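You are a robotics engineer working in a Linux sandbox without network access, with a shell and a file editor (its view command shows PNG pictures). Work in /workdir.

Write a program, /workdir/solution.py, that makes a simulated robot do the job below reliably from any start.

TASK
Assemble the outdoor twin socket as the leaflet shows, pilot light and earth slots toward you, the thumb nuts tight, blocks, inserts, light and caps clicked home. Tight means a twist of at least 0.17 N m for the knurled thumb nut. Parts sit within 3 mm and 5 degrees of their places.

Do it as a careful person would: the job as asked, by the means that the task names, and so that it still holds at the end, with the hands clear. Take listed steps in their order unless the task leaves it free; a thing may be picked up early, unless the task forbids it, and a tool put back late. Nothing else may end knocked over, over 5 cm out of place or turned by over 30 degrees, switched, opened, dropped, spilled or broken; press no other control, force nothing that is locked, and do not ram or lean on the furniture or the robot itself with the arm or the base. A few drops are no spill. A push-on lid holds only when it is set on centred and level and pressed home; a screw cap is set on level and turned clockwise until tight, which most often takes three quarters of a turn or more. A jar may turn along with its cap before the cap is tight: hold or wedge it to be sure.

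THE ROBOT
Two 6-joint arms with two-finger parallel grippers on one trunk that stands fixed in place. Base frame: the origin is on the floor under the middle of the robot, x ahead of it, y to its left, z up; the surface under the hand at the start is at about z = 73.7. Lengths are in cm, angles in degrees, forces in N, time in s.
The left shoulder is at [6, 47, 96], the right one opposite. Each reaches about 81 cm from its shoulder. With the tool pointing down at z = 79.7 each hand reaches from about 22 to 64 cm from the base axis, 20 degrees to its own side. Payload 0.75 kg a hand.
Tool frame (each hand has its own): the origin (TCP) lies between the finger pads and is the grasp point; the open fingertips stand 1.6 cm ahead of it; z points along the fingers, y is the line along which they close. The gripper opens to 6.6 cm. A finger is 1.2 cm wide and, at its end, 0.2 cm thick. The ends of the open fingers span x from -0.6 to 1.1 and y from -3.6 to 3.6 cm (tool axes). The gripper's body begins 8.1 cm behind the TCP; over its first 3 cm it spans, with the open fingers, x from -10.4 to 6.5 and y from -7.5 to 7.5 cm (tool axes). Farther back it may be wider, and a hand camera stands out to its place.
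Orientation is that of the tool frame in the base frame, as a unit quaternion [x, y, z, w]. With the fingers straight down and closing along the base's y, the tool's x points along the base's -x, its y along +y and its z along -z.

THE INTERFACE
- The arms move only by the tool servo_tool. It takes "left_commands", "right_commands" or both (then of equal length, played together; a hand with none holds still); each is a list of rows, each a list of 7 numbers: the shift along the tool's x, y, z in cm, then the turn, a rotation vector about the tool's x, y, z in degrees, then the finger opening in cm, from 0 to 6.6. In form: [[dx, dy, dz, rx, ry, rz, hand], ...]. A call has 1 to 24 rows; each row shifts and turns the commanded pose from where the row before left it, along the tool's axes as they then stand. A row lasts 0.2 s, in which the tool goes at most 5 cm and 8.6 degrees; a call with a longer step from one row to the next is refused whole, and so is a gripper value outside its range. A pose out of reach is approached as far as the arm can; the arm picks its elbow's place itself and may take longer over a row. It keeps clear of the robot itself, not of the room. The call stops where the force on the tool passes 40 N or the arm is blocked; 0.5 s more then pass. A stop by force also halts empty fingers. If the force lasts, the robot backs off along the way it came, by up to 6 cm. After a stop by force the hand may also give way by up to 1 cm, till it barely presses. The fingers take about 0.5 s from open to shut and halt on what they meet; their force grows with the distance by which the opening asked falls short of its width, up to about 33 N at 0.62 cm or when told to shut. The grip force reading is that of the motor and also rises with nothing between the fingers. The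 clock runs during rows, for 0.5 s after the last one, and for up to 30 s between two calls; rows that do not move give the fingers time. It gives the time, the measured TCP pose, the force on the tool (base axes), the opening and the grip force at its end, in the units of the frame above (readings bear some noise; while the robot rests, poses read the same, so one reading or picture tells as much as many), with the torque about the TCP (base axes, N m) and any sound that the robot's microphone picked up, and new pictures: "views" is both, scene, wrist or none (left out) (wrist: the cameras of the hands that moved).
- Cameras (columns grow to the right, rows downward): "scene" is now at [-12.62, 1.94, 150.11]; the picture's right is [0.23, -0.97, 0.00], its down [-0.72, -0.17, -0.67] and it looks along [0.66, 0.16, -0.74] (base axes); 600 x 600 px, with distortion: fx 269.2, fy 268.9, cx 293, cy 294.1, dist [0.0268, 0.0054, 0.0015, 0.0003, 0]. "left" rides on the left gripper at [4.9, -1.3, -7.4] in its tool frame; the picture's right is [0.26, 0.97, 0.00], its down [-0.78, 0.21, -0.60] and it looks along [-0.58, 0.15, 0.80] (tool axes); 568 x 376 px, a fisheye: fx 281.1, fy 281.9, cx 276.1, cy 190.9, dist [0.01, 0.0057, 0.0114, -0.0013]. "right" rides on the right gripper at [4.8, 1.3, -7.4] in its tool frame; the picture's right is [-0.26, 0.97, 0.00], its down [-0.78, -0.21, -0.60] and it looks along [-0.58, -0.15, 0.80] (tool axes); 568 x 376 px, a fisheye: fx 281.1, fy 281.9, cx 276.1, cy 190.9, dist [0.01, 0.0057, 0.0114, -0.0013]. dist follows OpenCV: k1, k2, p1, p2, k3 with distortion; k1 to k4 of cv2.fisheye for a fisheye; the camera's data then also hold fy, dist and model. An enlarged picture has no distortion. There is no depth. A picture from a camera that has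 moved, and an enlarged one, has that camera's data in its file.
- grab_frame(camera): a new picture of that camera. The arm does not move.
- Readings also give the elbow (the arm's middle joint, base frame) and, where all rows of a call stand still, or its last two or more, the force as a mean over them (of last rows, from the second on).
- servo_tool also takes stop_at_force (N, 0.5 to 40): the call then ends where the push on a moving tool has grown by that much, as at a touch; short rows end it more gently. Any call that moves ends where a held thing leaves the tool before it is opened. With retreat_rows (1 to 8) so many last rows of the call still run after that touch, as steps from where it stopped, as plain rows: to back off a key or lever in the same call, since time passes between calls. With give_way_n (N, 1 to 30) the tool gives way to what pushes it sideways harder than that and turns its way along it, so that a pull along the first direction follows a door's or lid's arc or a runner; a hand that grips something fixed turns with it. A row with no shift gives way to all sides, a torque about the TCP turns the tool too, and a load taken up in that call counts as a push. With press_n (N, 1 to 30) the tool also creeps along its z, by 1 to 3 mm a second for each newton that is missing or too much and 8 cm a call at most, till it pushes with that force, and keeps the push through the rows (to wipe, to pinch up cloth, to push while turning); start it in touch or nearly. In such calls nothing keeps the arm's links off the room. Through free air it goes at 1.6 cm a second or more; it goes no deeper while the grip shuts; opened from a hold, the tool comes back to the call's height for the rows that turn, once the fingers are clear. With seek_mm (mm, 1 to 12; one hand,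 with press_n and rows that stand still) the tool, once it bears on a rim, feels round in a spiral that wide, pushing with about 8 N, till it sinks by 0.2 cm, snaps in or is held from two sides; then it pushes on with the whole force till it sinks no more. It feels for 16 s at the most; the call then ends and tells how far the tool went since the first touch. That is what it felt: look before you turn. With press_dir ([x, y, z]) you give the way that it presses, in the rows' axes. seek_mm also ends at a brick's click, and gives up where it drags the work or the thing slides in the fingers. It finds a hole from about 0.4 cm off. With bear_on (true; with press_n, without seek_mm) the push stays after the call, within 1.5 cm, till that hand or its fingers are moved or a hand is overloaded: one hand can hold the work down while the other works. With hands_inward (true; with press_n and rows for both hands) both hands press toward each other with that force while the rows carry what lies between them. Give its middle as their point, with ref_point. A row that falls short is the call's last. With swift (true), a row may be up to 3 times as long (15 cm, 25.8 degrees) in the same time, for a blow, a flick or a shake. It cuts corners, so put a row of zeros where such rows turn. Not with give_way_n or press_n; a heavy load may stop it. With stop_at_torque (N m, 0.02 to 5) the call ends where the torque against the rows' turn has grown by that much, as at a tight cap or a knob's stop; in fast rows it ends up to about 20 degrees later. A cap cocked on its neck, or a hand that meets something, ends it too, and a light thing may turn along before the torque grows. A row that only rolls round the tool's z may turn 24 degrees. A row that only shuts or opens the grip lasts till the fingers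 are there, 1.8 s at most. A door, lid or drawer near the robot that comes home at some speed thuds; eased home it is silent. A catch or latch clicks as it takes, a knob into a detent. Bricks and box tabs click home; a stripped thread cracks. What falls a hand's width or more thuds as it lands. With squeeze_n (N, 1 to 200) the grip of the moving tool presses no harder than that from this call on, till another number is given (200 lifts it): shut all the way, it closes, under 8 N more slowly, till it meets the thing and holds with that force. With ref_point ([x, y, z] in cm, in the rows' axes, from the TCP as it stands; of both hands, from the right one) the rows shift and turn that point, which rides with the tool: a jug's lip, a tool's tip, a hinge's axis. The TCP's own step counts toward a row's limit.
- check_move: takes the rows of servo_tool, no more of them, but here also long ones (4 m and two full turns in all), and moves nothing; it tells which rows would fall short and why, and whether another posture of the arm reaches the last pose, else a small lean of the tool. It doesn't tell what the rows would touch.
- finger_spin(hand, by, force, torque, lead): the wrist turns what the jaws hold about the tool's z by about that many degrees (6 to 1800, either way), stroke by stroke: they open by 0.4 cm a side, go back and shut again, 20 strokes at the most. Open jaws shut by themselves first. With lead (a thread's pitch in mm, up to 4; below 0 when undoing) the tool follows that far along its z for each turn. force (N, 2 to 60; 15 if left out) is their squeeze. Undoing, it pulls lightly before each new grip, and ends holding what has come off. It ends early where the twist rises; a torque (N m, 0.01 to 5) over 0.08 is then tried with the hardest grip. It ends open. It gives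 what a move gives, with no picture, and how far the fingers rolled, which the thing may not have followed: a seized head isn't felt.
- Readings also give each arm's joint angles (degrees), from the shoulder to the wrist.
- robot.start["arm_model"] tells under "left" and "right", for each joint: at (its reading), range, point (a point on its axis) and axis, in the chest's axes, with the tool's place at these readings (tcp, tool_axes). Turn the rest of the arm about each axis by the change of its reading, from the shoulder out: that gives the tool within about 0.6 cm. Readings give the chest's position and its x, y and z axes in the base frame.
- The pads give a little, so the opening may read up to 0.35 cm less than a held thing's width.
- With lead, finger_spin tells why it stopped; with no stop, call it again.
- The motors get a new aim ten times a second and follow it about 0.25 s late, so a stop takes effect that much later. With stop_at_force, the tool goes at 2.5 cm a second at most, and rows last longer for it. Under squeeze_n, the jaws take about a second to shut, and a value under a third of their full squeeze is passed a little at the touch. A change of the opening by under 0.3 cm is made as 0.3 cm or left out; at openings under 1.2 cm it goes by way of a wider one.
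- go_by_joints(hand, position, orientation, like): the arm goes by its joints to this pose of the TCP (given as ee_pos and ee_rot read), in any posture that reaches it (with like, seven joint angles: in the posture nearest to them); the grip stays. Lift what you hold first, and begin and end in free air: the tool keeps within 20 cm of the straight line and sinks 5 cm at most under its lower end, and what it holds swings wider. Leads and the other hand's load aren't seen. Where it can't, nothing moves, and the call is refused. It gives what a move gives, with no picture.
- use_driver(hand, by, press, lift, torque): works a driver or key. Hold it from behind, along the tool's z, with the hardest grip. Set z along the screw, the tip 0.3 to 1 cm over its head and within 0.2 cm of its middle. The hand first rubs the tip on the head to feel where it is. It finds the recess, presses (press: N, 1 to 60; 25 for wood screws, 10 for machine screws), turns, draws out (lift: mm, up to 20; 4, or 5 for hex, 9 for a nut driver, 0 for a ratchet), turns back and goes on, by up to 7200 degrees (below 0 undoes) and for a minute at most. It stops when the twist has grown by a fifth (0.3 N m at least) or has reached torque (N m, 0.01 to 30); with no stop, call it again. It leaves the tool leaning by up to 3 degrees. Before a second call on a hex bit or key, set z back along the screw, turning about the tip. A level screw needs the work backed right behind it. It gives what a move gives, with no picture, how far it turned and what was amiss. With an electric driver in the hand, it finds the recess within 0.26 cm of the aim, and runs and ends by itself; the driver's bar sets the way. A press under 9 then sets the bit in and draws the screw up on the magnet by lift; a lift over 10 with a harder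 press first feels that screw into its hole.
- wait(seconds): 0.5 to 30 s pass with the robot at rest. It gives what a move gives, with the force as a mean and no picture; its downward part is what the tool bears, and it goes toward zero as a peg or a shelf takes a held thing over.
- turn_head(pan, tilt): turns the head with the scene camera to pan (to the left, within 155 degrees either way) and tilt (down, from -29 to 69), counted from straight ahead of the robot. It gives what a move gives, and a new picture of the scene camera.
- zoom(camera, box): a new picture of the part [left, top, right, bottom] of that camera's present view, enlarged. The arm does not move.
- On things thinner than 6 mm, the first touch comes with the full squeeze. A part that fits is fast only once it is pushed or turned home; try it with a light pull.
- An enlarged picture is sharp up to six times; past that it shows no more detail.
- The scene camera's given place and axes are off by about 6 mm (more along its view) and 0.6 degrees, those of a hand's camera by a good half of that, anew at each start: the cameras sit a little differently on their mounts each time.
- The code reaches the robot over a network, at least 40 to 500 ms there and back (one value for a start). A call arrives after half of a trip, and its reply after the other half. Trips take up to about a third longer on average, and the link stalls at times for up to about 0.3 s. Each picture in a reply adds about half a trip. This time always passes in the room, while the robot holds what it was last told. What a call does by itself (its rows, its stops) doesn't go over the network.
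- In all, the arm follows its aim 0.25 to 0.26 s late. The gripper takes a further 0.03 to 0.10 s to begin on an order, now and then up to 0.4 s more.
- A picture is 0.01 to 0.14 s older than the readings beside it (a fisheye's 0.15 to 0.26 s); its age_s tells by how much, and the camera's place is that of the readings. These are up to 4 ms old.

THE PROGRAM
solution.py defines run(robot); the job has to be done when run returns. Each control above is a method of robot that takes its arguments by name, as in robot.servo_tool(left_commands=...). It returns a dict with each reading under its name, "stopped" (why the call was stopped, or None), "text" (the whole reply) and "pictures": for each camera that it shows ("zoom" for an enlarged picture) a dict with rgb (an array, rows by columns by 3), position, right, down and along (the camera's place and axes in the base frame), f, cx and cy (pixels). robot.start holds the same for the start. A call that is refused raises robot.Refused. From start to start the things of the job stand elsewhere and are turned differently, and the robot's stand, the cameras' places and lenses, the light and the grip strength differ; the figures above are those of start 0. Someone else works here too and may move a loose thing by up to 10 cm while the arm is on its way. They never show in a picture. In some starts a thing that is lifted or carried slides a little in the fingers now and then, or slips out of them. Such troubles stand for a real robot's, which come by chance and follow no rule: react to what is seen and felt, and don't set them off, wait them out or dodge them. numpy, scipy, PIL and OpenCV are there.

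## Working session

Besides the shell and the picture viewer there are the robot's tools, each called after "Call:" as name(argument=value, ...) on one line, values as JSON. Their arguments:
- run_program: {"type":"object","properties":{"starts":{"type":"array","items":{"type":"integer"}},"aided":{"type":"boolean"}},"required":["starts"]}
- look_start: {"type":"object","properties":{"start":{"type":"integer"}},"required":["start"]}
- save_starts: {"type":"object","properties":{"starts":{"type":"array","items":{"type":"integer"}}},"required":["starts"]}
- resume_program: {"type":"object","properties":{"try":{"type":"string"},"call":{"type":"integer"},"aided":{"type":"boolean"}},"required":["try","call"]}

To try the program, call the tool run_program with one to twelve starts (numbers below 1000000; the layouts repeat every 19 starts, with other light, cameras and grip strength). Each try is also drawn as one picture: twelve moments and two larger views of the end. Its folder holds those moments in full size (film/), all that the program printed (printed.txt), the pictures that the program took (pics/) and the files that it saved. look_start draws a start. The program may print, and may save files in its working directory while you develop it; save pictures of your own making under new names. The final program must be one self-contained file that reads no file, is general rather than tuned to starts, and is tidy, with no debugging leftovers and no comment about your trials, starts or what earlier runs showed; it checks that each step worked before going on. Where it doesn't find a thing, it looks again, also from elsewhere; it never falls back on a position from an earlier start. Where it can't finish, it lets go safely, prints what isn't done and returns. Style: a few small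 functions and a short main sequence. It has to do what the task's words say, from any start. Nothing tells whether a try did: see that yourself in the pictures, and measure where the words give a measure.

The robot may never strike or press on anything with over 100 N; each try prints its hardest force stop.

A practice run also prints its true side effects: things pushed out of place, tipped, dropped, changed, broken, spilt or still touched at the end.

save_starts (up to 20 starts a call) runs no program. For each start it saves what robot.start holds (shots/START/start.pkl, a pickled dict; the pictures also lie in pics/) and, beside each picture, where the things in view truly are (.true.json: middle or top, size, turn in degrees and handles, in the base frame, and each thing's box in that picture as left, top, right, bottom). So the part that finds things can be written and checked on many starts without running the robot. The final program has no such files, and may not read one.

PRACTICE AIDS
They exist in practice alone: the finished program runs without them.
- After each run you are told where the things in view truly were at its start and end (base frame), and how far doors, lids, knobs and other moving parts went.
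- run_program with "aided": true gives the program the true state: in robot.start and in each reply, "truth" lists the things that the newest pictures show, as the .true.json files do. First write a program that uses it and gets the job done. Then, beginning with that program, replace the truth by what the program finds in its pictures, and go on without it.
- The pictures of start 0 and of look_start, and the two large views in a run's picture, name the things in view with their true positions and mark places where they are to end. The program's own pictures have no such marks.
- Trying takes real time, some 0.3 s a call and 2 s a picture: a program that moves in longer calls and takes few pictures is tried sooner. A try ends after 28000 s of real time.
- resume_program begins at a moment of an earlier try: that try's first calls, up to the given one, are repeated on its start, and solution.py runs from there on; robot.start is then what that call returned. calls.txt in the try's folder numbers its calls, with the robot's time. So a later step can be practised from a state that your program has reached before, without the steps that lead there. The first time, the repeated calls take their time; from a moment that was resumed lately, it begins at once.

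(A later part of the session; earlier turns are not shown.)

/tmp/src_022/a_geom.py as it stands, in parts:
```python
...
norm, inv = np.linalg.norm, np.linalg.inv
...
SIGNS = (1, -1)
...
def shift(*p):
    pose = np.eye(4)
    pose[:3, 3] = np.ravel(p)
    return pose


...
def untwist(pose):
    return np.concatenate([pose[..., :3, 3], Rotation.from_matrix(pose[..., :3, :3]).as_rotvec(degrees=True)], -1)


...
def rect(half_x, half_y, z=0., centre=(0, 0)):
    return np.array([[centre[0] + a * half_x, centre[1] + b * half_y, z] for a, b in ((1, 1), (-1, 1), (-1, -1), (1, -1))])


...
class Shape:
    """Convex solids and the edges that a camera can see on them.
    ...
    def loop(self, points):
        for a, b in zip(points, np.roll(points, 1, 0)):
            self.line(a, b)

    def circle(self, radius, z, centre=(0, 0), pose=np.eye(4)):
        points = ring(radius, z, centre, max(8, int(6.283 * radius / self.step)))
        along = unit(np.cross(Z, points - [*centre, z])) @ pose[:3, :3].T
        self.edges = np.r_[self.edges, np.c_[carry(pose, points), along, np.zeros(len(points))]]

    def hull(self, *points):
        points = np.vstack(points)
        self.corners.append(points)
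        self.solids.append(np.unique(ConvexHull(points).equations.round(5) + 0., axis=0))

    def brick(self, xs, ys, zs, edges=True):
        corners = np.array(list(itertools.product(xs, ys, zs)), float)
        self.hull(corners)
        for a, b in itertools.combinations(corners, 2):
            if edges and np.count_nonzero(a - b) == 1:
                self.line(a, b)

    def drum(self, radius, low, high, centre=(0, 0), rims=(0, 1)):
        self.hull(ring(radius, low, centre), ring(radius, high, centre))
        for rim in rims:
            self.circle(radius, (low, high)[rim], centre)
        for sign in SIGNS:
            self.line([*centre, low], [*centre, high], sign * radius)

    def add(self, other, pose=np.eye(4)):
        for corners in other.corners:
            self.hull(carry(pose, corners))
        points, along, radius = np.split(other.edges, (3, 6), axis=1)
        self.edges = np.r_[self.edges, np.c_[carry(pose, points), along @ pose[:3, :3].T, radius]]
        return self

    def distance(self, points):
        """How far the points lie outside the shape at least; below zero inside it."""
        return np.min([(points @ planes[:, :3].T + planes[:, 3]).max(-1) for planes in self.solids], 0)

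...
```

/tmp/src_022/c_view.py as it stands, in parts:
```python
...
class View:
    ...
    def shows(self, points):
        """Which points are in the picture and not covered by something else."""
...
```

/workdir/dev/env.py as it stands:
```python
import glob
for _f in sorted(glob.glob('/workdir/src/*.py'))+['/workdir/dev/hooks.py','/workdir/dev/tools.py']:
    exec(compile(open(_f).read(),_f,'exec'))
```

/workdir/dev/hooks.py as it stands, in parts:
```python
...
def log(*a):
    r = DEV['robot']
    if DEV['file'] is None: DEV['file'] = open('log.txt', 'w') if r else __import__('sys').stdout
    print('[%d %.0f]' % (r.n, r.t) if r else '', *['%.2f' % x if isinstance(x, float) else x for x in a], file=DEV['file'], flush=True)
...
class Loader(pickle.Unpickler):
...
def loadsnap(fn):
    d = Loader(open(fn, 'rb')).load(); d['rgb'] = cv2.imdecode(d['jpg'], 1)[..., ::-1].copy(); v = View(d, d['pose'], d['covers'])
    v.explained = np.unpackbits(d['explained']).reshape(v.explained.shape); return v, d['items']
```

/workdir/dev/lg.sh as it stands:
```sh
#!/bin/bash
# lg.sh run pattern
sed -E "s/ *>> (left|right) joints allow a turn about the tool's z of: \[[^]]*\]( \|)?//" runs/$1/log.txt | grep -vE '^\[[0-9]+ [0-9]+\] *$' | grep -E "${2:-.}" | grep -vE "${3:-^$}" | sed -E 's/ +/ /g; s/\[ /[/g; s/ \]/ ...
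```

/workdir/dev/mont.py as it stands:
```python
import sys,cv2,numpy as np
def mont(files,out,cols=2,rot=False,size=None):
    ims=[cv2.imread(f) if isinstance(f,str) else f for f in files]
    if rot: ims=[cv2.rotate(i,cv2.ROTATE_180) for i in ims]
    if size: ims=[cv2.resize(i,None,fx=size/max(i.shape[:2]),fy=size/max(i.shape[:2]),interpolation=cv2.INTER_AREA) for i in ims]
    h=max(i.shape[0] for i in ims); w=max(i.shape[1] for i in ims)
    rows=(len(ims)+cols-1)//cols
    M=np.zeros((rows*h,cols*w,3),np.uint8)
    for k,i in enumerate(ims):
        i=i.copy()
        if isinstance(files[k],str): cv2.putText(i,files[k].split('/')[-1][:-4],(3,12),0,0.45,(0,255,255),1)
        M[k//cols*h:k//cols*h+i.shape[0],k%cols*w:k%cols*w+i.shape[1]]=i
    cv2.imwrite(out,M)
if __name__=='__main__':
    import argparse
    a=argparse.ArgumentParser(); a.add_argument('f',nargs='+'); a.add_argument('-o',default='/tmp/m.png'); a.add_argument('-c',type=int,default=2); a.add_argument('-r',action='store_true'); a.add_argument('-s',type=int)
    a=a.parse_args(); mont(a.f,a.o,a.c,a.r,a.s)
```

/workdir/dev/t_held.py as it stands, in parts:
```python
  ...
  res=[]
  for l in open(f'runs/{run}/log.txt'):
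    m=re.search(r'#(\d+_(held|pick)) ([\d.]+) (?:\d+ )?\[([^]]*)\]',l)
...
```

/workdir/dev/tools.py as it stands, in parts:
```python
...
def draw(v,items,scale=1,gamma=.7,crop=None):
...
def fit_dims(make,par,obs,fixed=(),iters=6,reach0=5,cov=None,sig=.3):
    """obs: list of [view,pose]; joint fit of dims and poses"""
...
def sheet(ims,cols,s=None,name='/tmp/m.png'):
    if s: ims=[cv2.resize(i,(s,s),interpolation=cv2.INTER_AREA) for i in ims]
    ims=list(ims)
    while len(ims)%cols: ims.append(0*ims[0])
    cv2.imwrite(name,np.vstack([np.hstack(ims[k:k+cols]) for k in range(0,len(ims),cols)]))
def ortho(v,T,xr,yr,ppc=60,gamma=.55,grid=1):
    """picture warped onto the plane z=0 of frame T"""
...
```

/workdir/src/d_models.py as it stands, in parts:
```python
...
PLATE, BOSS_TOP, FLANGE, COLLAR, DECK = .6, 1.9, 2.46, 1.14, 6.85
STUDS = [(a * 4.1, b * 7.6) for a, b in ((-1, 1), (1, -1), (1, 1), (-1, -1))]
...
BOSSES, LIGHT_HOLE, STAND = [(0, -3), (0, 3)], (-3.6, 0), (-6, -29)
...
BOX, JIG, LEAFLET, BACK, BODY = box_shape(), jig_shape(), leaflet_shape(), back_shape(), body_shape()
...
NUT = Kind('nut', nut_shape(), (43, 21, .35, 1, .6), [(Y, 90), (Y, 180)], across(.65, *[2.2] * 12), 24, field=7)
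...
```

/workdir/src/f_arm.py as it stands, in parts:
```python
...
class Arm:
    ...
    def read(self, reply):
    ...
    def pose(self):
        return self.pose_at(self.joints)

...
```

```bash
cd /workdir && cat > dev/t_drift.py <<'EOF'
exec(open('/workdir/dev/env.py').read())
import warnings; warnings.simplefilter('ignore'); np.set_printoptions(precision=2)
for run in sys.argv[1:]:
    fs=sorted(glob.glob(f'runs/{run}/state/*.pkl'),key=lambda f:int(f.split('/')[-1][:-4])); print(run)
    B=[Loader(open(f,'rb')).load()[0] for f in fs]
    for i in (0,1):
        for b in B:
            if b.step in (0,5,7,8,9,10,11,15):
                a=b.arms[i]; print('  ',a.side[0],b.step,untwist(inv(a.base)),a.offsets,untwist(inv(a.given_mount)@a.mount)[3:])
EOF
python dev/t_drift.py 023_start61 023_start20 | sed -E 's/ +/ /g'; dev/lg.sh 023_start61 '_box|arc|STEP' | awk -F'[][ ]' '$2>=481 && $2<=683' | cut -c1-80 | awk 'NR%2'
```

```text
023_start61
 l 0 [48.45 6.61 74.44 0.04 -0.02 6.1 ] [ 0.41 0.01 -0.24 0.97 2.06 -0.01] [-0.01 -0.09 0.19]
 l 5 [48.57 6.58 74.47 0.1 -0.1 6.09] [ 0.46 0. -0.22 0.97 2.06 0.07] [-0.03 -0.08 0.2 ]
 l 7 [48.52 6.58 74.48 0.09 -0.12 6.22] [ 0.44 -0. -0.22 0.97 2.06 0.05] [-0.03 -0.08 0.19]
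 l 8 [48.38 6.7 74.57 -0.02 -0.18 6.08] [ 0.47 0.04 -0.25 0.96 2.06 0.08] [-0.02 -0.08 0.2 ]
 l 9 [48.38 6.7 74.57 -0.02 -0.18 6.08] [ 0.47 0.04 -0.25 0.96 2.06 0.08] [-0.02 -0.08 0.2 ]
 l 10 [48.5 6.69 74.58 -0.02 -0.05 6.12] [ 0.54 0.03 -0.25 0.95 2.07 0.13] [-0.03 -0.06 0.2 ]
 r 0 [47.23 6.79 74.32 0.03 0.1 5.97] [-0.31 -0.3 0.37 3.47 1.13 1.72] [-0.38 -0.16 -0.21]
 r 5 [47.34 6.72 74.34 -0.08 0.14 5.95] [-0.32 -0.32 0.38 3.47 1.13 1.71] [-0.38 -0.17 -0.21]
 r 7 [47.34 6.72 74.34 -0.08 0.14 5.95] [-0.32 -0.32 0.38 3.47 1.13 1.71] [-0.38 -0.17 -0.21]
 r 8 [47.34 6.72 74.34 -0.08 0.14 5.95] [-0.32 -0.32 0.38 3.47 1.13 1.71] [-0.38 -0.17 -0.21]
 r 9 [47.53 6.24 74.28 -1.51 0.17 5.78] [-0.65 -0.27 0.4 3.49 1.14 1.41] [-0.42 -0.2 -0.22]
 r 10 [47.53 6.24 74.28 -1.51 0.17 5.78] [-0.65 -0.27 0.4 3.49 1.14 1.41] [-0.42 -0.2 -0.22]
023_start20
 l 0 [46.49 5.72 74.37 -0.02 0.09 4.9 ] [-0.89 0.03 0.22 2.69 -0.6 0.42] [ 0.01 -0.01 0.09]
 l 5 [46.45 5.72 74.35 -0.15 0.13 4.84] [-0.91 0.07 0.2 2.69 -0.6 0.42] [0. 0. 0.09]
 l 7 [46.43 5.72 74.38 -0.15 0.13 5.04] [-0.9 0.07 0.2 2.69 -0.6 0.42] [0. 0. 0.09]
 l 8 [46.61 5.73 74.52 -0.26 0.12 5.06] [-0.78 0.02 0.24 2.7 -0.59 0.42] [-0.01 0.01 0.09]
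 l 9 [46.61 5.73 74.52 -0.26 0.12 5.06] [-0.78 0.02 0.24 2.7 -0.59 0.42] [-0.01 0.01 0.09]
 l 10 [46.66 5.82 74.48 0.36 0.64 4.72] [-0.8 0.02 0.23 2.7 -0.59 0.41] [-0.01 0.01 0.09]
 l 11 [46.66 5.88 74.44 0.66 0.64 4.5 ] [-0.8 0.02 0.23 2.7 -0.59 0.41] [-0.01 0.01 0.09]
 l 15 [46.57 5.94 74.7 0.59 1.18 4.66] [-0.83 0.04 0.23 2.7 -0.59 0.43] [-0.01 0.02 0.09]
 r 0 [46.68 5.38 74.22 0.01 0.09 4.87] [-0.71 0.12 0.21 1.21 -0.12 1.26] [ 0.13 -0.14 0.11]
 r 5 [46.65 5.43 74.23 -0.04 0.15 5. ] [-0.71 0.11 0.21 1.21 -0.12 1.26] [ 0.14 -0.14 0.11]
 r 7 [46.65 5.43 74.23 -0.04 0.15 5. ] [-0.71 0.11 0.21 1.21 -0.12 1.26] [ 0.14 -0.14 0.11]
 r 8 [46.65 5.43 74.23 -0.04 0.15 5. ] [-0.71 0.11 0.21 1.21 -0.12 1.26] [ 0.14 -0.14 0.11]
 r 9 [47.01 4.95 74.34 -0.84 0.18 4.92] [-0.9 0.16 0.2 1.21 -0.1 1.21] [ 0.1 -0.12 0.11]
 r 10 [46.93 4.93 74.3 -0.37 0.91 5.21] [-0.9 0.16 0.2 1.21 -0.1 1.21] [ 0.1 -0.12 0.11]
 r 11 [46.85 5.25 74.35 -0.25 0.89 4.67] [-0.84 0.19 0.17 1.21 -0.08 1.21] [ 0.05 -0.12 0.12]
 r 15 [46.85 5.23 74.44 -0.13 0.57 4.33] [-0.94 0.1 0.25 1.25 -0.08 1.24] [ 0.05 -0.14 0.11]
[481 935] STEP 7 True
[505 974] #142_box 0.53 206 [0.07 -0.34 -0. -0.82 0.16 0.19]
[510 982] arc right 75 tilt 30.00 [40. 56. 47. 19. 55. -53. 53. 58. 44. -29. 58.
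[521 1000] #147_box 0.55 292 [0.08 -0.09 0. -0.39 0.08 -0.06]
[533 1020] #151_box 0.57 280 [-0.01 -0.08 0.03 -0.13 0.06 0.19]
[543 1039] #155_box 0.58 276 [-0.08 0.03 -0. 0.08 0.1 -0.21]
[555 1059] #159_box 0.59 273 [-0.02 0.03 -0. -0.02 0.11 0.01]
[565 1077] #163_box 0.57 276 [-0.01 0.03 0.02 -0.04 0.05 0.05]
[575 1096] #167_box 0.56 280 [-0.05 -0. -0.03 -0.01 0.11 -0.27]
[585 1114] #171_box 0.58 273 [-0.02 0.01 0.03 0.07 0.05 -0.02]
[595 1132] #175_box 0.59 265 [0.01 -0.03 -0.02 -0.09 -0.02 0.11]
[605 1151] #179_box 0.58 275 [0.05 -0. 0. -0.03 -0. 0.2]
[619 1173] #183_box 0.54 284 [0.03 0.02 -0.06 -0.17 0. 0.05]
[630 1193] #187_box 0.59 267 [-0.02 -0.03 -0.04 -0.17 0.02 -0.34]
[641 1212] #191_box 0.59 259 [0. 0.04 0.03 0.03 0.01 0.14]
[655 1235] #195_box 0.55 286 [-0.01 -0.07 -0.08 -0.17 -0. -0.26]
[668 1257] #199_box 0.55 286 [-0.02 -0.03 -0.01 -0.09 -0.02 -0.2]
[683 1281] STEP 8 True
```

```bash
cd /workdir && python dev/mont.py runs/023_start61/snaps/{140,142,147,199}_box.jpg runs/023_start61/snaps/{148,200}_inspect.jpg -c 3; dev/lg.sh 023_start61 . 'settle' | awk -F'[][ ]' '$2>=495 && $2<=535 || $2>=600 && $2<=683' | grep -v _box | cut -c1-150
```

```text
[496 963] #138_held 0.67 [0.01 -0.01 -0. 0.11 1.19 -0.06] n 77 w 2.07 
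[496 963] place 4 24 12.21 [4.1 -7.6 6.85 0. 0. 60.] [39. 56. 48. 22. 54. -55.]
[500 968] #139_held 0.68 [0.01 -0.01 -0. -0.42 -0.04 0.25] n 77 w 2.07 
[504 974] peck [0.19 -0.1 -0.14] [-4.2 -4.7 5.2]
[505 974] #141_held 0.65 [0.03 0. 0.01 0.07 0.61 -0.04] n 76 w 2.07 
[505 974] seen [0.09 -0.04 -0.24 -0.02 0.32 -0.37] T [4.25 -7.6 1.3] 54.0 0 [-4.05 7.58 0.8] 37.0 0 P [48.4, 5.9, 81.6] -85.0 0
[506 978] first stroke 80 [0.11 -0.06 0.42 0.11 -0.51 -69.97] [-4.2 -5.6 3.2] [0.24 0.14 0.05]
[510 982] #144_inspect nut 0.75 104 0.39 [0.11 -0. 0.45 1.4 0.53 -0.]
[510 982] arc right 75 tilt 30.00 [40. 56. 47. 19. 55. -53. 53. 58. 44. -29. 58. 54.]
[514 988] #146_inspect nut 0.78 104 0.41 [0.08 0.02 0.41 0.67 -0.33 -0.01]
[514 988] truth T [4.25 -7.6 1.3] -15.0 0 [-4.05 7.58 0.8] 37.0 0 P [48.4, 5.9, 81.6] -85.0 0
[518 995] stroke False False [-0.04 0.02 -0.26 -0.07 0.2 -74.81] [-4.5 -6. -0.9] [0.27 0.04 0.07] 2.07
[521 1000] #148_inspect nut 0.71 111 0.37 [-0.05 -0.02 0.51 0.86 -0.22 0.]
[521 1000] truth T [4.15 -7.69 1.3] -91.0 0 [-4.06 7.48 0.8] 37.0 0 P [48.4, 6.0, 81.6] -85.0 0
[524 1005] stroke False False [0.09 0.05 0.1 0.64 0.06 -74.6] [-2.5 -4.2 -1.] [0.16 0.07 0.07] 2.04
[527 1010] #150_inspect nut 0.70 110 0.36 [-0.05 0.01 0.46 1.11 0.35 0.]
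[527 1010] truth T [4.15 -7.69 1.3] -164.0 0 [-4.06 7.48 0.8] 37.0 0 P [48.5, 6.0, 81.6] -85.0 0
[530 1016] stroke False False [0.14 0.04 0.21 0.58 0.24 -74.93] [-4.7 -7.1 1.4] [0.24 0.05 0.06] 2.07
[533 1020] #152_inspect nut 0.70 109 0.36 [-0.05 0.03 0.42 0.31 1.5 0.03]
[533 1020] truth T [4.15 -7.59 1.2] 121.0 0 [-4.06 7.48 0.8] 37.0 0 P [48.5, 6.0, 81.6] -85.0 0
[535 1025] stroke False False [-0.12 0.12 -0.12 0.09 0.15 -74.95] [-6.4 -8.6 0.] [0.2 0.07 0.03] 2.04
[600 1142] #178_inspect nut 0.76 108 0.40 [-0.03 -0.04 0.25 -0.93 0.52 0.01]
[600 1142] truth T [4.15 -7.69 1.] -129.0 0 [-4.05 7.58 0.8] 37.0 0 P [48.5, 6.0, 81.6] -85.0 0
[602 1147] stroke False False [0.08 0.09 0.19 0.45 0.08 -74.75] [-4.8 -7.5 -0.1] [0.24 0.07 0.02] 2.07
[605 1151] #180_inspect nut 0.74 108 0.39 [-0.05 -0.06 0.25 -0.62 1. 0.01]
[605 1151] truth T [4.25 -7.6 1.] 156.0 0 [-4.06 7.48 0.8] 37.0 0 P [48.5, 6.0, 81.6] -85.0 0
[610 1159] stroke False False [0.04 0.05 0.07 0.16 0.41 -74.81] [-4.5 -5.7 1.4] [0.27 0.06 0.06] 2.04
[613 1163] #182_inspect nut 0.76 111 0.41 [-0.14 -0.11 0.26 -0.99 0.82 0.]
[613 1163] truth T [4.25 -7.7 1.] 81.0 0 [-4.06 7.48 0.8] 37.0 0 P [48.5, 6.0, 81.6] -85.0 0
[616 1169] stroke False False [-0.02 0.06 0.06 0.28 0.34 -74.61] [-5.7 -7.7 0.7] [0.21 0.05 0.05] 2.10
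[619 1173] #184_inspect nut 0.75 110 0.40 [-0.15 -0.16 0.28 -1.16 1.01 0.01]
[619 1173] truth T [4.25 -7.6 1.] 6.0 0 [-4.05 7.58 0.8] 37.0 0 P [48.5, 6.0, 81.6] -85.0 0
[621 1179] stroke False False [-0.11 0.02 -0.22 -0.2 0.31 -74.83] [-8.3 -10.2 0.5] [0.19 0.12 0.03] 2.04
[624 1183] #186_inspect nut 0.74 111 0.40 [-0.14 -0.18 0.31 -1.26 0.85 0.02]
[624 1183] truth T [4.25 -7.6 1.] -69.0 0 [-4.05 7.58 0.8] 37.0 0 P [48.5, 6.0, 81.6] -85.0 0
[627 1189] stroke False False [0.07 -0.01 0.14 0.2 0.14 -74.79] [-4.9 -5.9 -1.] [0.19 0.07 0.04] 2.10
[630 1193] #188_inspect nut 0.75 104 0.39 [-0.08 -0.14 0.26 -1.12 0.94 0.04]
[630 1193] truth T [4.15 -7.59 0.9] -144.0 0 [-4.05 7.58 0.8] 37.0 0 P [48.5, 6.0, 81.6] -85.0 0
[633 1199] stroke False False [0.02 0.02 -0.16 0.25 0.4 -74.86] [-4.4 -6.4 -0.7] [0.21 0.14 0.04] 2.04
[636 1203] #190_inspect nut 0.75 111 0.41 [-0.13 -0.16 0.24 -1.15 0.92 0.04]
[636 1203] truth T [4.15 -7.59 0.9] 141.0 0 [-4.05 7.58 0.8] 37.0 0 P [48.5, 6.0, 81.6] -85.0 0
[638 1208] stroke False False [-0.14 0.1 -0.12 -0.09 0.27 -75.03] [-6. -8.4 0.] [0.21 0.07 0.] 2.10
[641 1212] #192_inspect nut 0.75 108 0.39 [-0.07 -0.06 0.18 -0.73 0.85 0.01]
[641 1212] truth T [4.25 -7.6 0.9] 66.0 0 [-4.05 7.58 0.8] 37.0 0 P [48.5, 6.0, 81.6] -85.0 0
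[644 1218] stroke False False [0.08 0.01 0.01 0.34 0.28 -74.99] [-3.9 -5.6 -1.3] [0.22 0.02 0.03] 2.04
[647 1223] #194_inspect nut 0.77 111 0.42 [-0.11 -0.1 0.17 -0.93 0.46 0.02]
[647 1223] truth T [4.25 -7.6 0.9] -9.0 0 [-3.95 7.57 0.8] 37.0 0 P [48.4, 6.0, 81.6] -85.0 0
[652 1231] stroke False False [0.03 -0.03 0.04 0.29 -0.13 -74.94] [-4.4 -5.4 -0.9] [0.25 0.06 0.07] 2.10
[655 1235] #196_inspect nut 0.74 110 0.40 [-0.11 -0.12 0.15 -1.12 0.75 0.01]
[655 1235] truth T [4.15 -7.69 0.9] -84.0 0 [-4.05 7.58 0.8] 37.0 0 P [48.5, 6.0, 81.6] -85.0 0
[658 1241] stroke False False [-0.06 0.09 -0.11 -0.04 0.21 -75.14] [-4.7 -7.3 0.] [0.25 0.07 0.06] 2.04
[661 1246] #198_inspect nut 0.76 109 0.41 [-0.09 -0.13 0.19 -0.92 0.49 0.05]
[661 1246] truth T [4.15 -7.69 0.9] -159.0 0 [-4.05 7.58 0.8] 37.0 0 P [48.5, 6.0, 81.6] -85.0 0
[665 1253] stroke False False [0.11 0.02 0.05 0.29 0.31 -75.19] [-4.8 -6.5 0.1] [0.25 0.05 0.09] 2.10
[668 1257] #200_inspect nut 0.78 111 0.42 [-0.11 -0.12 0.16 -0.92 0.63 0.04]
[668 1257] truth T [4.15 -7.69 0.8] 125.0 0 [-4.05 7.58 0.8] 37.0 0 P [48.5, 6.0, 81.6] -85.0 0
[671 1264] >> stopped in row 8 (right hand): the torque grew by the amount asked; the commanded pose is now the measured one
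[671 1264] stroke True False [0.12 0.03 0.19 0.27 -0.02 -73.99] [0.1 1.9 3.6] [-0.01 0.04 -0.19] 2.04
[674 1268] #202_inspect nut 0.79 112 0.44 [-0.12 -0.13 0.15 -0.75 0.69 0.03]
[674 1268] truth T [4.15 -7.69 0.8] 54.0 0 [-4.05 7.58 0.8] 37.0 0 P [48.5, 6.0, 81.6] -85.0 0
[681 1278] wring [0.25 0.26 0.07 0.35 0.11] 2.07
[681 1278] stroke False True [0. 0.05 -0.05 0.05 -0.02 -74.81] [-4.4 -6. -0.5] [0.21 0.05 0.11] 2.07
[683 1281] STEP 8 True
[683 1281] CHECKPOINT 9 nut cpu 166
```

View /tmp/m.png

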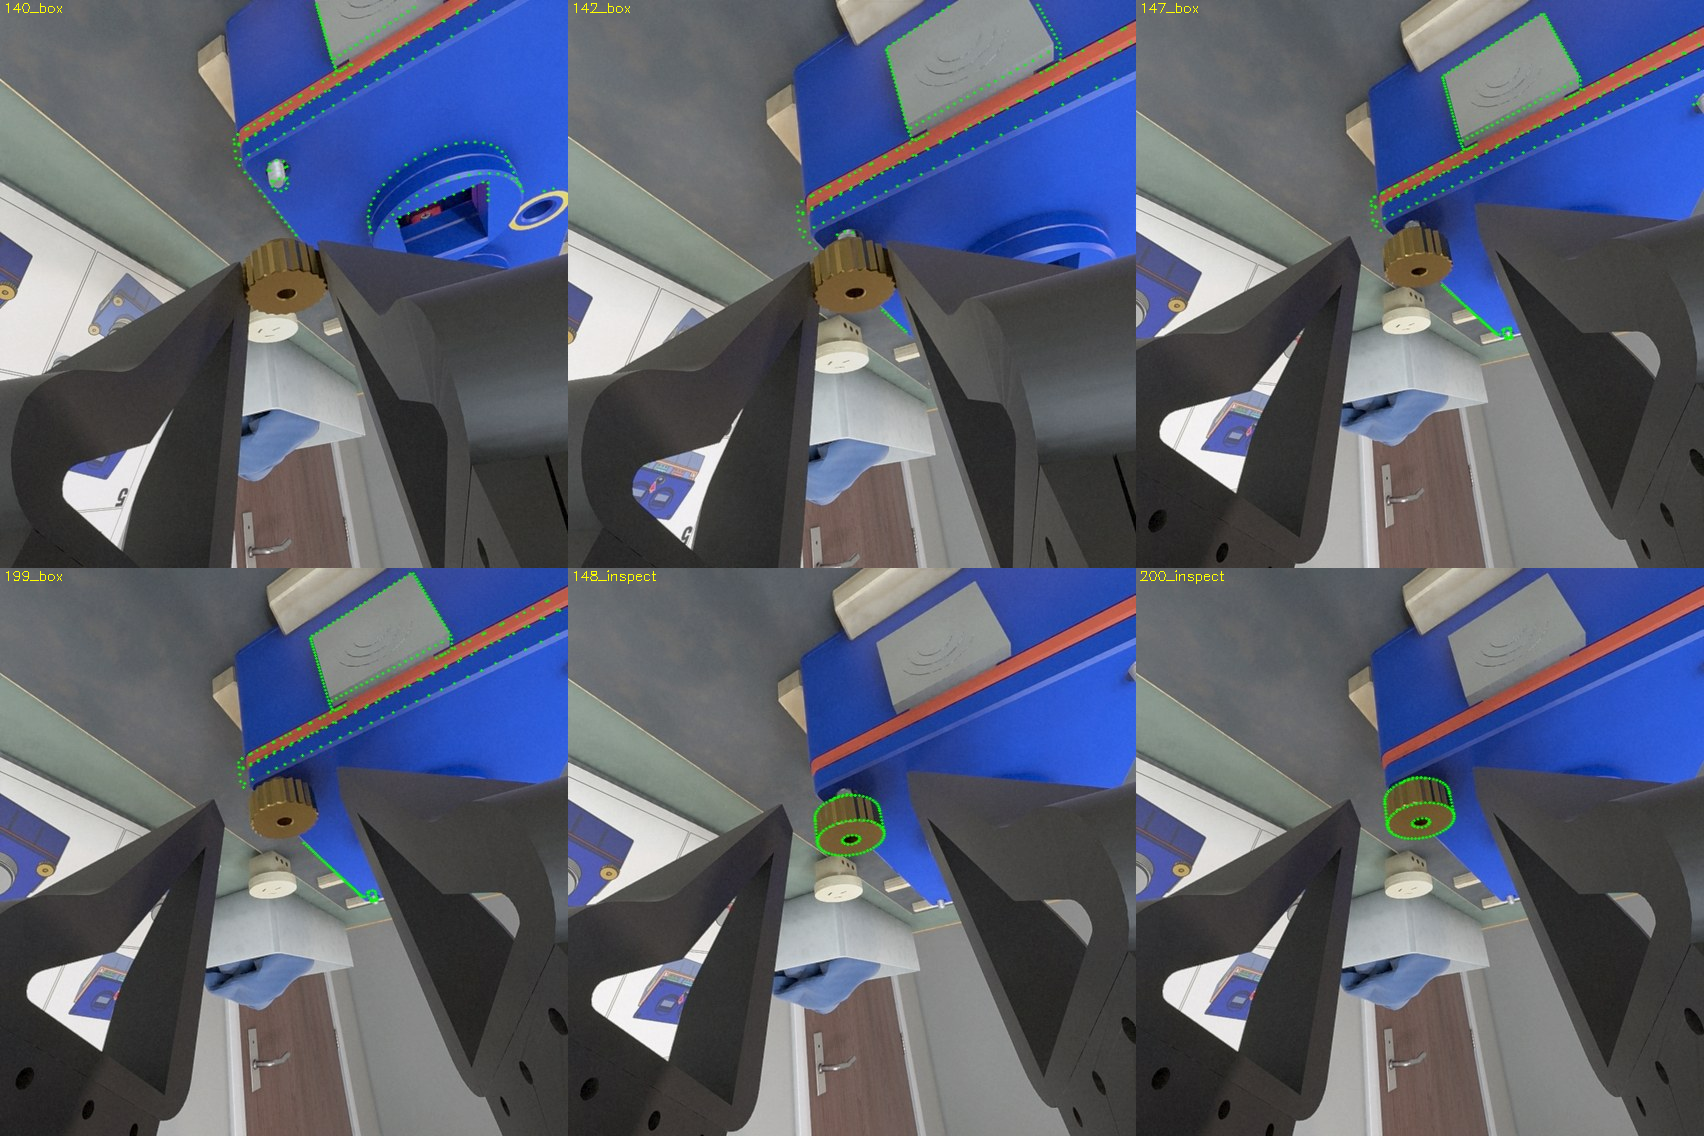

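```bash
cd /workdir && cat > dev/t_assy.py <<'EOF'
exec(open('/workdir/dev/env.py').read())
import re
obs=[]; rng=np.random.default_rng(int(sys.argv[1]))
for run in ('023_start20','023_start41','023_start24','023_start25','023_start61'):
    t=open(f'runs/{run}/log.txt').read(); t=t[t.index('STEP 6 True'):]; t=t[:t.find('STEP 11')]
    last=[]
    for n in re.findall(r'#(\d+)_box',t):
        v,it=loadsnap(f'runs/{run}/snaps/{n}_box.pkl')
        if all(norm(v.pose-l)>2 for l in last):
            last.append(v.pose); v.covers+=[(NUT.shape,shift(*s,DECK),.1) for s in STUDS if it[0][0].distance(np.array([[s[0]+.8,s[1],DECK+.8]]))[0]<0]
            if rng.random()<.7: obs.append([v,it[0][1]])
print(len(obs))
def make(gz,gy,gw,kz,kt,kx,ky,pz,pt,px,py,b,bt,br):
    s=Shape(.45).add(BOX)
    for a in SIGNS: s.brick((-gw,gw),(a*7.8,a*gy),(gz,gz+3.08))
    s.brick((-kx,kx),(-ky,ky),(kz,kt),False); s.loop(rect(kx,ky,kt))
    s.hull(rect(px,py,pz),rect(px,py,pt-b),rect(px-b,py-b,pt)); s.loop(rect(px,py,pt-b)); s.loop(rect(px-b,py-b,pt)); s.loop(rect(px,py,pz))
    s.step=.3
    for stud in STUDS: s.circle(.3,pt,stud)
    for boss in BOSSES: s.drum(br,pt,bt,boss); s.loop(rect(1.39,1.7,bt,boss))
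    for radius in (1.045,.81): s.circle(radius,pt+.02,LIGHT_HOLE)
    return s
par=fit_dims(make,dict(gz=2.72,gy=8.895,gw=1.6,kz=5.8,kt=6.2,kx=4.99,ky=8.49,pz=6.3,pt=6.83,px=5.,py=8.5,b=.12,bt=8.13,br=2.43),obs,fixed=('kz',),iters=7,reach0=7)
sheet([draw(o[0],[(make(**par),o[1])],gamma=.7) for o in obs[1::len(obs)//6][:6]],3,name=f'/tmp/m{sys.argv[1]}.png')
EOF
python dev/t_assy.py 1 & python dev/t_assy.py 2; wait
```

```text
59
rms 0.387 gz=2.627, gy=8.880, gw=1.600, kt=6.284, kx=4.977, ky=8.460, pz=6.298, pt=6.932, px=4.985, py=8.469, b=0.001, bt=8.204, br=2.420
67
rms 0.387 gz=2.639, gy=8.880, gw=1.603, kt=6.302, kx=4.986, ky=8.471, pz=6.314, pt=6.952, px=4.992, py=8.479, b=0.001, bt=8.226, br=2.421
```

View /tmp/m1.png

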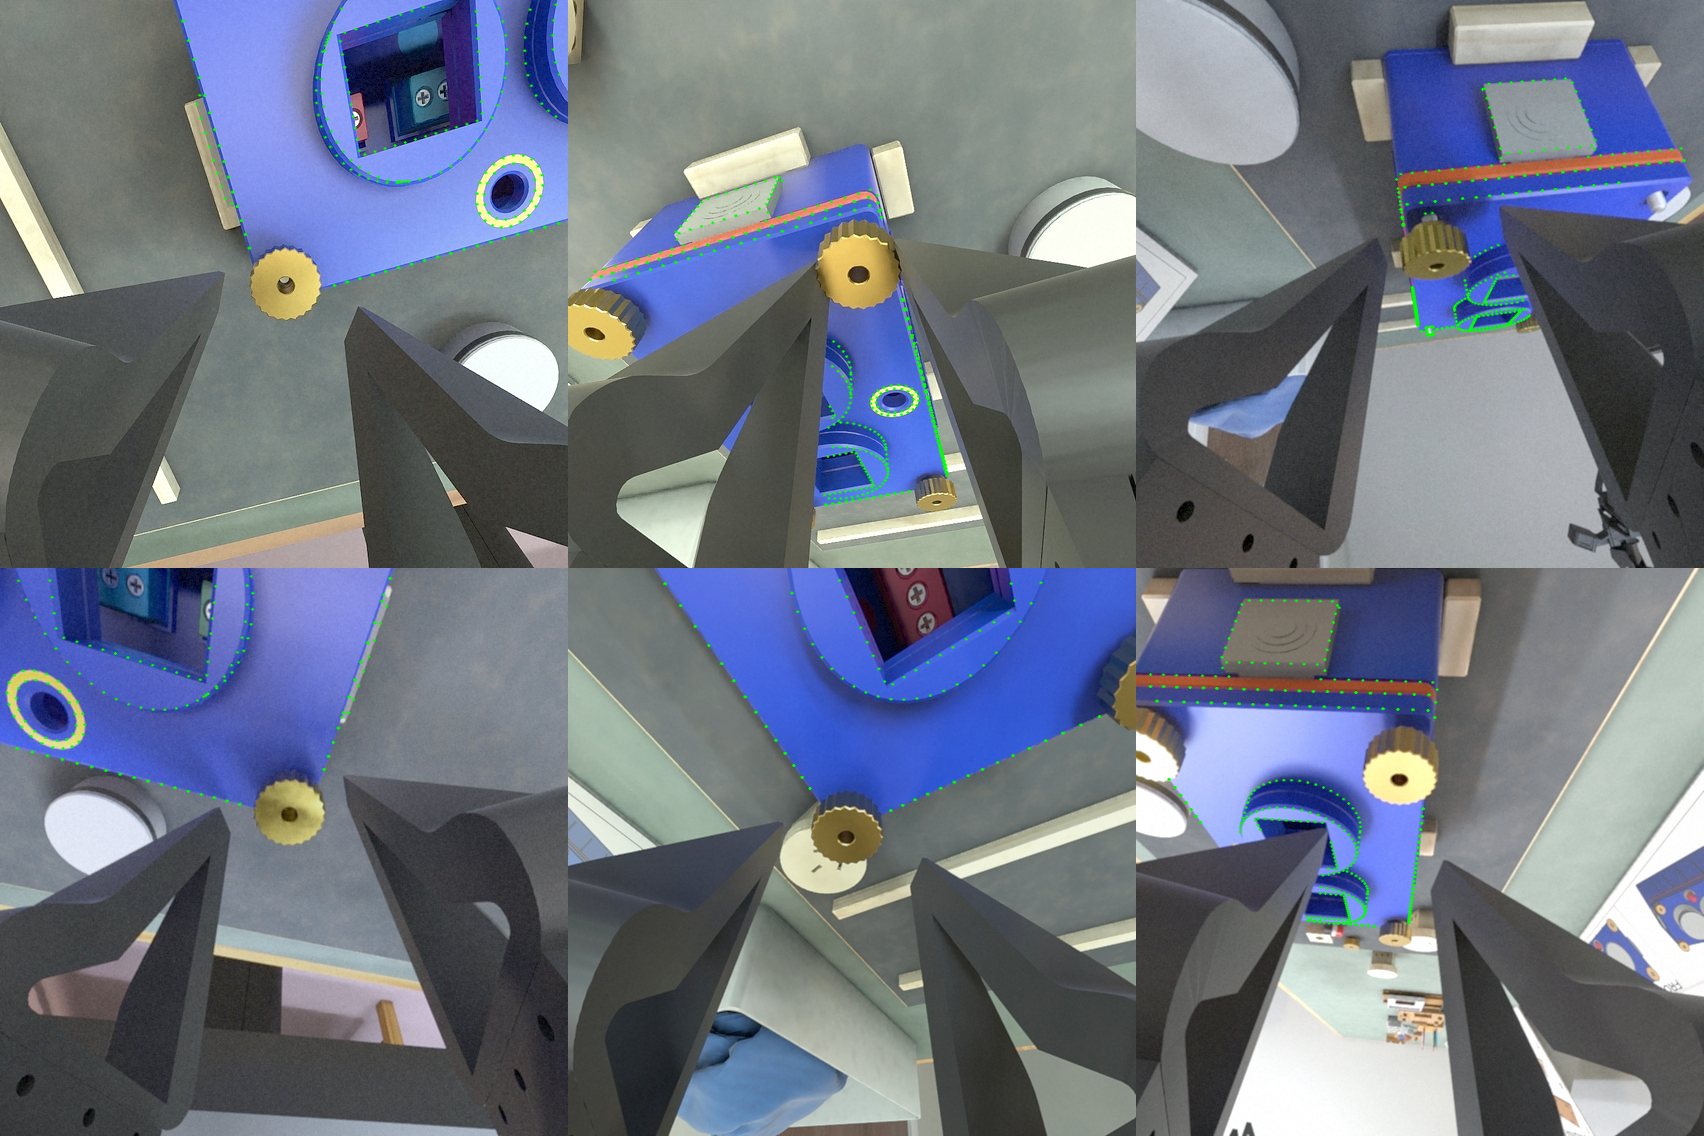

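```bash
cd /workdir && sed -i "s/gz=2.72,gy=8.895,gw=1.6,kz=5.8,kt=6.2,kx=4.99,ky=8.49,pz=6.3,pt=6.83,px=5.,py=8.5,b=.12,bt=8.13,br=2.43),obs,fixed=('kz',)/gz=2.72,gy=8.895,gw=1.6,kz=5.8,kt=6.3,kx=4.99,ky=8.49,pz=6.31,pt=7.06,px=5.,py=8.5,b=[0,.1,.16][int(sys.argv[1])],bt=8.33,br=2.43),obs,fixed=('kz','b')/" dev/t_assy.py; python dev/t_assy.py 1 & python dev/t_assy.py 2; wait; grep -h -o 'foot_top_z[^]]*]' shots/0/pics/*scene*.true.json | head -0; python - <<'EOF'
import json,glob,numpy as np,collections
H=collections.defaultdict(list)
for f in glob.glob('/workdir/shots/*/pics/*scene*.true.json'):
    for t in json.load(open(f))['things']:
        if t.get('tilt',0)==0 and 'foot_top_z' in t: H[t['name']].append((np.diff(t['foot_top_z'])[0],*t.get('size',[0,0,0])[:3]))
for k,v in H.items(): print(k,len(v),np.mean(v,0).round(2))
EOF
```

```text
59
rms 0.406 gz=2.613, gy=8.868, gw=1.604, kt=6.286, kx=4.975, ky=8.461, pz=6.319, pt=7.036, px=5.005, py=8.483, bt=8.238, br=2.389
67
rms 0.45 gz=2.638, gy=8.877, gw=1.607, kt=6.303, kx=4.991?, ky=8.473, pz=6.322, pt=7.102, px=5.024, py=8.487, bt=8.275, br=2.393
orange gasket 23 [ 0.5 17.  10.   0.5]
blue socket panel 23 [ 2. 17. 10.  2.]
grey cable grommet 41 [3.09 1.1  3.2  3.1 ]
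green terminal block 6 [2.4 2.6 1.6 2.4]
knurled thumb nut 91 [1.3 2.2 2.2 1.3]
grey weather cap 43 [2.55 5.8  5.8  2.6 ]
cream socket insert 44 [3.4 4.6 4.6 3.4]
red terminal block 1 [2.4 2.6 1.6 2.4]
blue terminal block 1 [2.4 2.6 1.6 2.4]
```

View /tmp/m1.png

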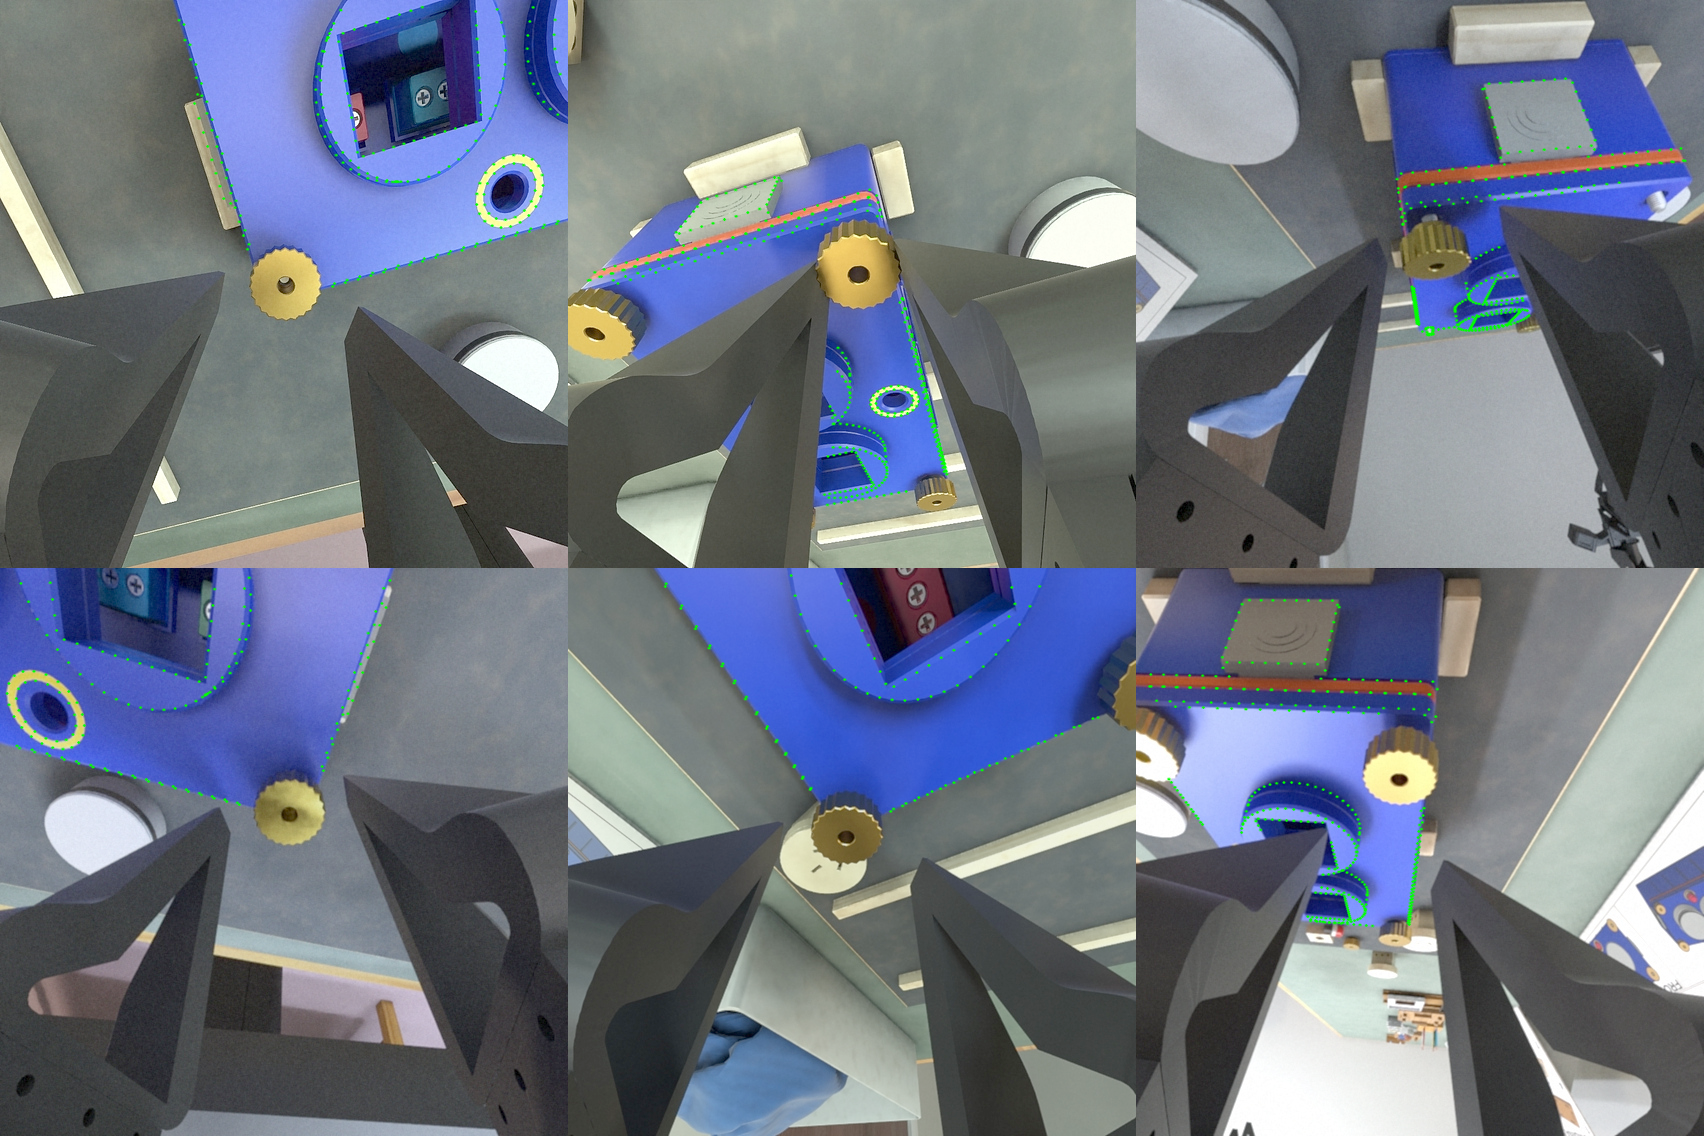

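```bash
cd /workdir && cat > dev/t_assy2.py <<'EOF'
exec(open('/workdir/dev/t_assy.py').read().split('def make')[0])
def make(gz,gy,pt,b,bt,br,hx,hy,ix,iy,iz,r1,r2,r3,lx,bz,by):
    s=Shape(.45).add(BOX)
    for a in SIGNS: s.brick((-1.6,1.6),(a*7.8,a*gy),(gz,gz+3.08))
    s.brick((-4.99,4.99),(-8.48,8.48),(5.8,6.3),False); px,py,pz=5,8.49,6.31
    s.hull(rect(px,py,pz),rect(px,py,pt-b),rect(px-b,py-b,pt)); s.loop(rect(px,py,pt-b)); s.loop(rect(px-b,py-b,pt)); s.loop(rect(px,py,pz))
    s.step=.3
    for stud in STUDS: s.circle(.3,pt,stud)
    for boss in ((0,by),(0,-by)):
        s.drum(br,pt,bt,boss); s.loop(rect(hx,hy,bt,boss))
    for radius in (r1,r2,r3): s.circle(radius,pt+.02,(lx,0))
    return s
par=fit_dims(make,dict(gz=2.67,gy=8.885,pt=7.1,b=.16,bt=8.3,br=2.4,hx=1.45,hy=1.75,ix=1.4,iy=1.6,iz=.2,r1=1.045,r2=.81,r3=.62,lx=-3.6,bz=7.8,by=3.),obs,fixed=('b','ix','iy','iz','bz'),iters=7,reach0=7)
sel=[o for o in obs if (o[0].pose[2,2]<-.8) and o[0].shows(np.array([[0,3*np.sign(o[0].pose[1,3]),8.3]]))[0]][:6]
ims=[]
for v,T in sel:
    ims.append(ortho(v,T@shift(0,3*np.sign(v.pose[1,3]),par['bt']),(-2.8,2.8),(-2.8,2.8),ppc=90,grid=.7)[:500,:500])
sheet(ims,3,name=f'/tmp/m{sys.argv[1]}.png')
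EOF
python dev/t_assy2.py 1 & python dev/t_assy2.py 2; wait
```

```text
59
rms 0.421 gz=2.627, gy=8.879, pt=7.097, bt=8.239, br=2.379, hx=1.390, hy=1.711, r1=1.046, r2=0.822, r3=0.607, lx=-3.573, by=2.997
67
rms 0.433 gz=2.641, gy=8.881, pt=7.103, bt=8.245, br=2.383, hx=1.390, hy=1.709, r1=1.046, r2=0.821, r3=0.606, lx=-3.580, by=2.993
```

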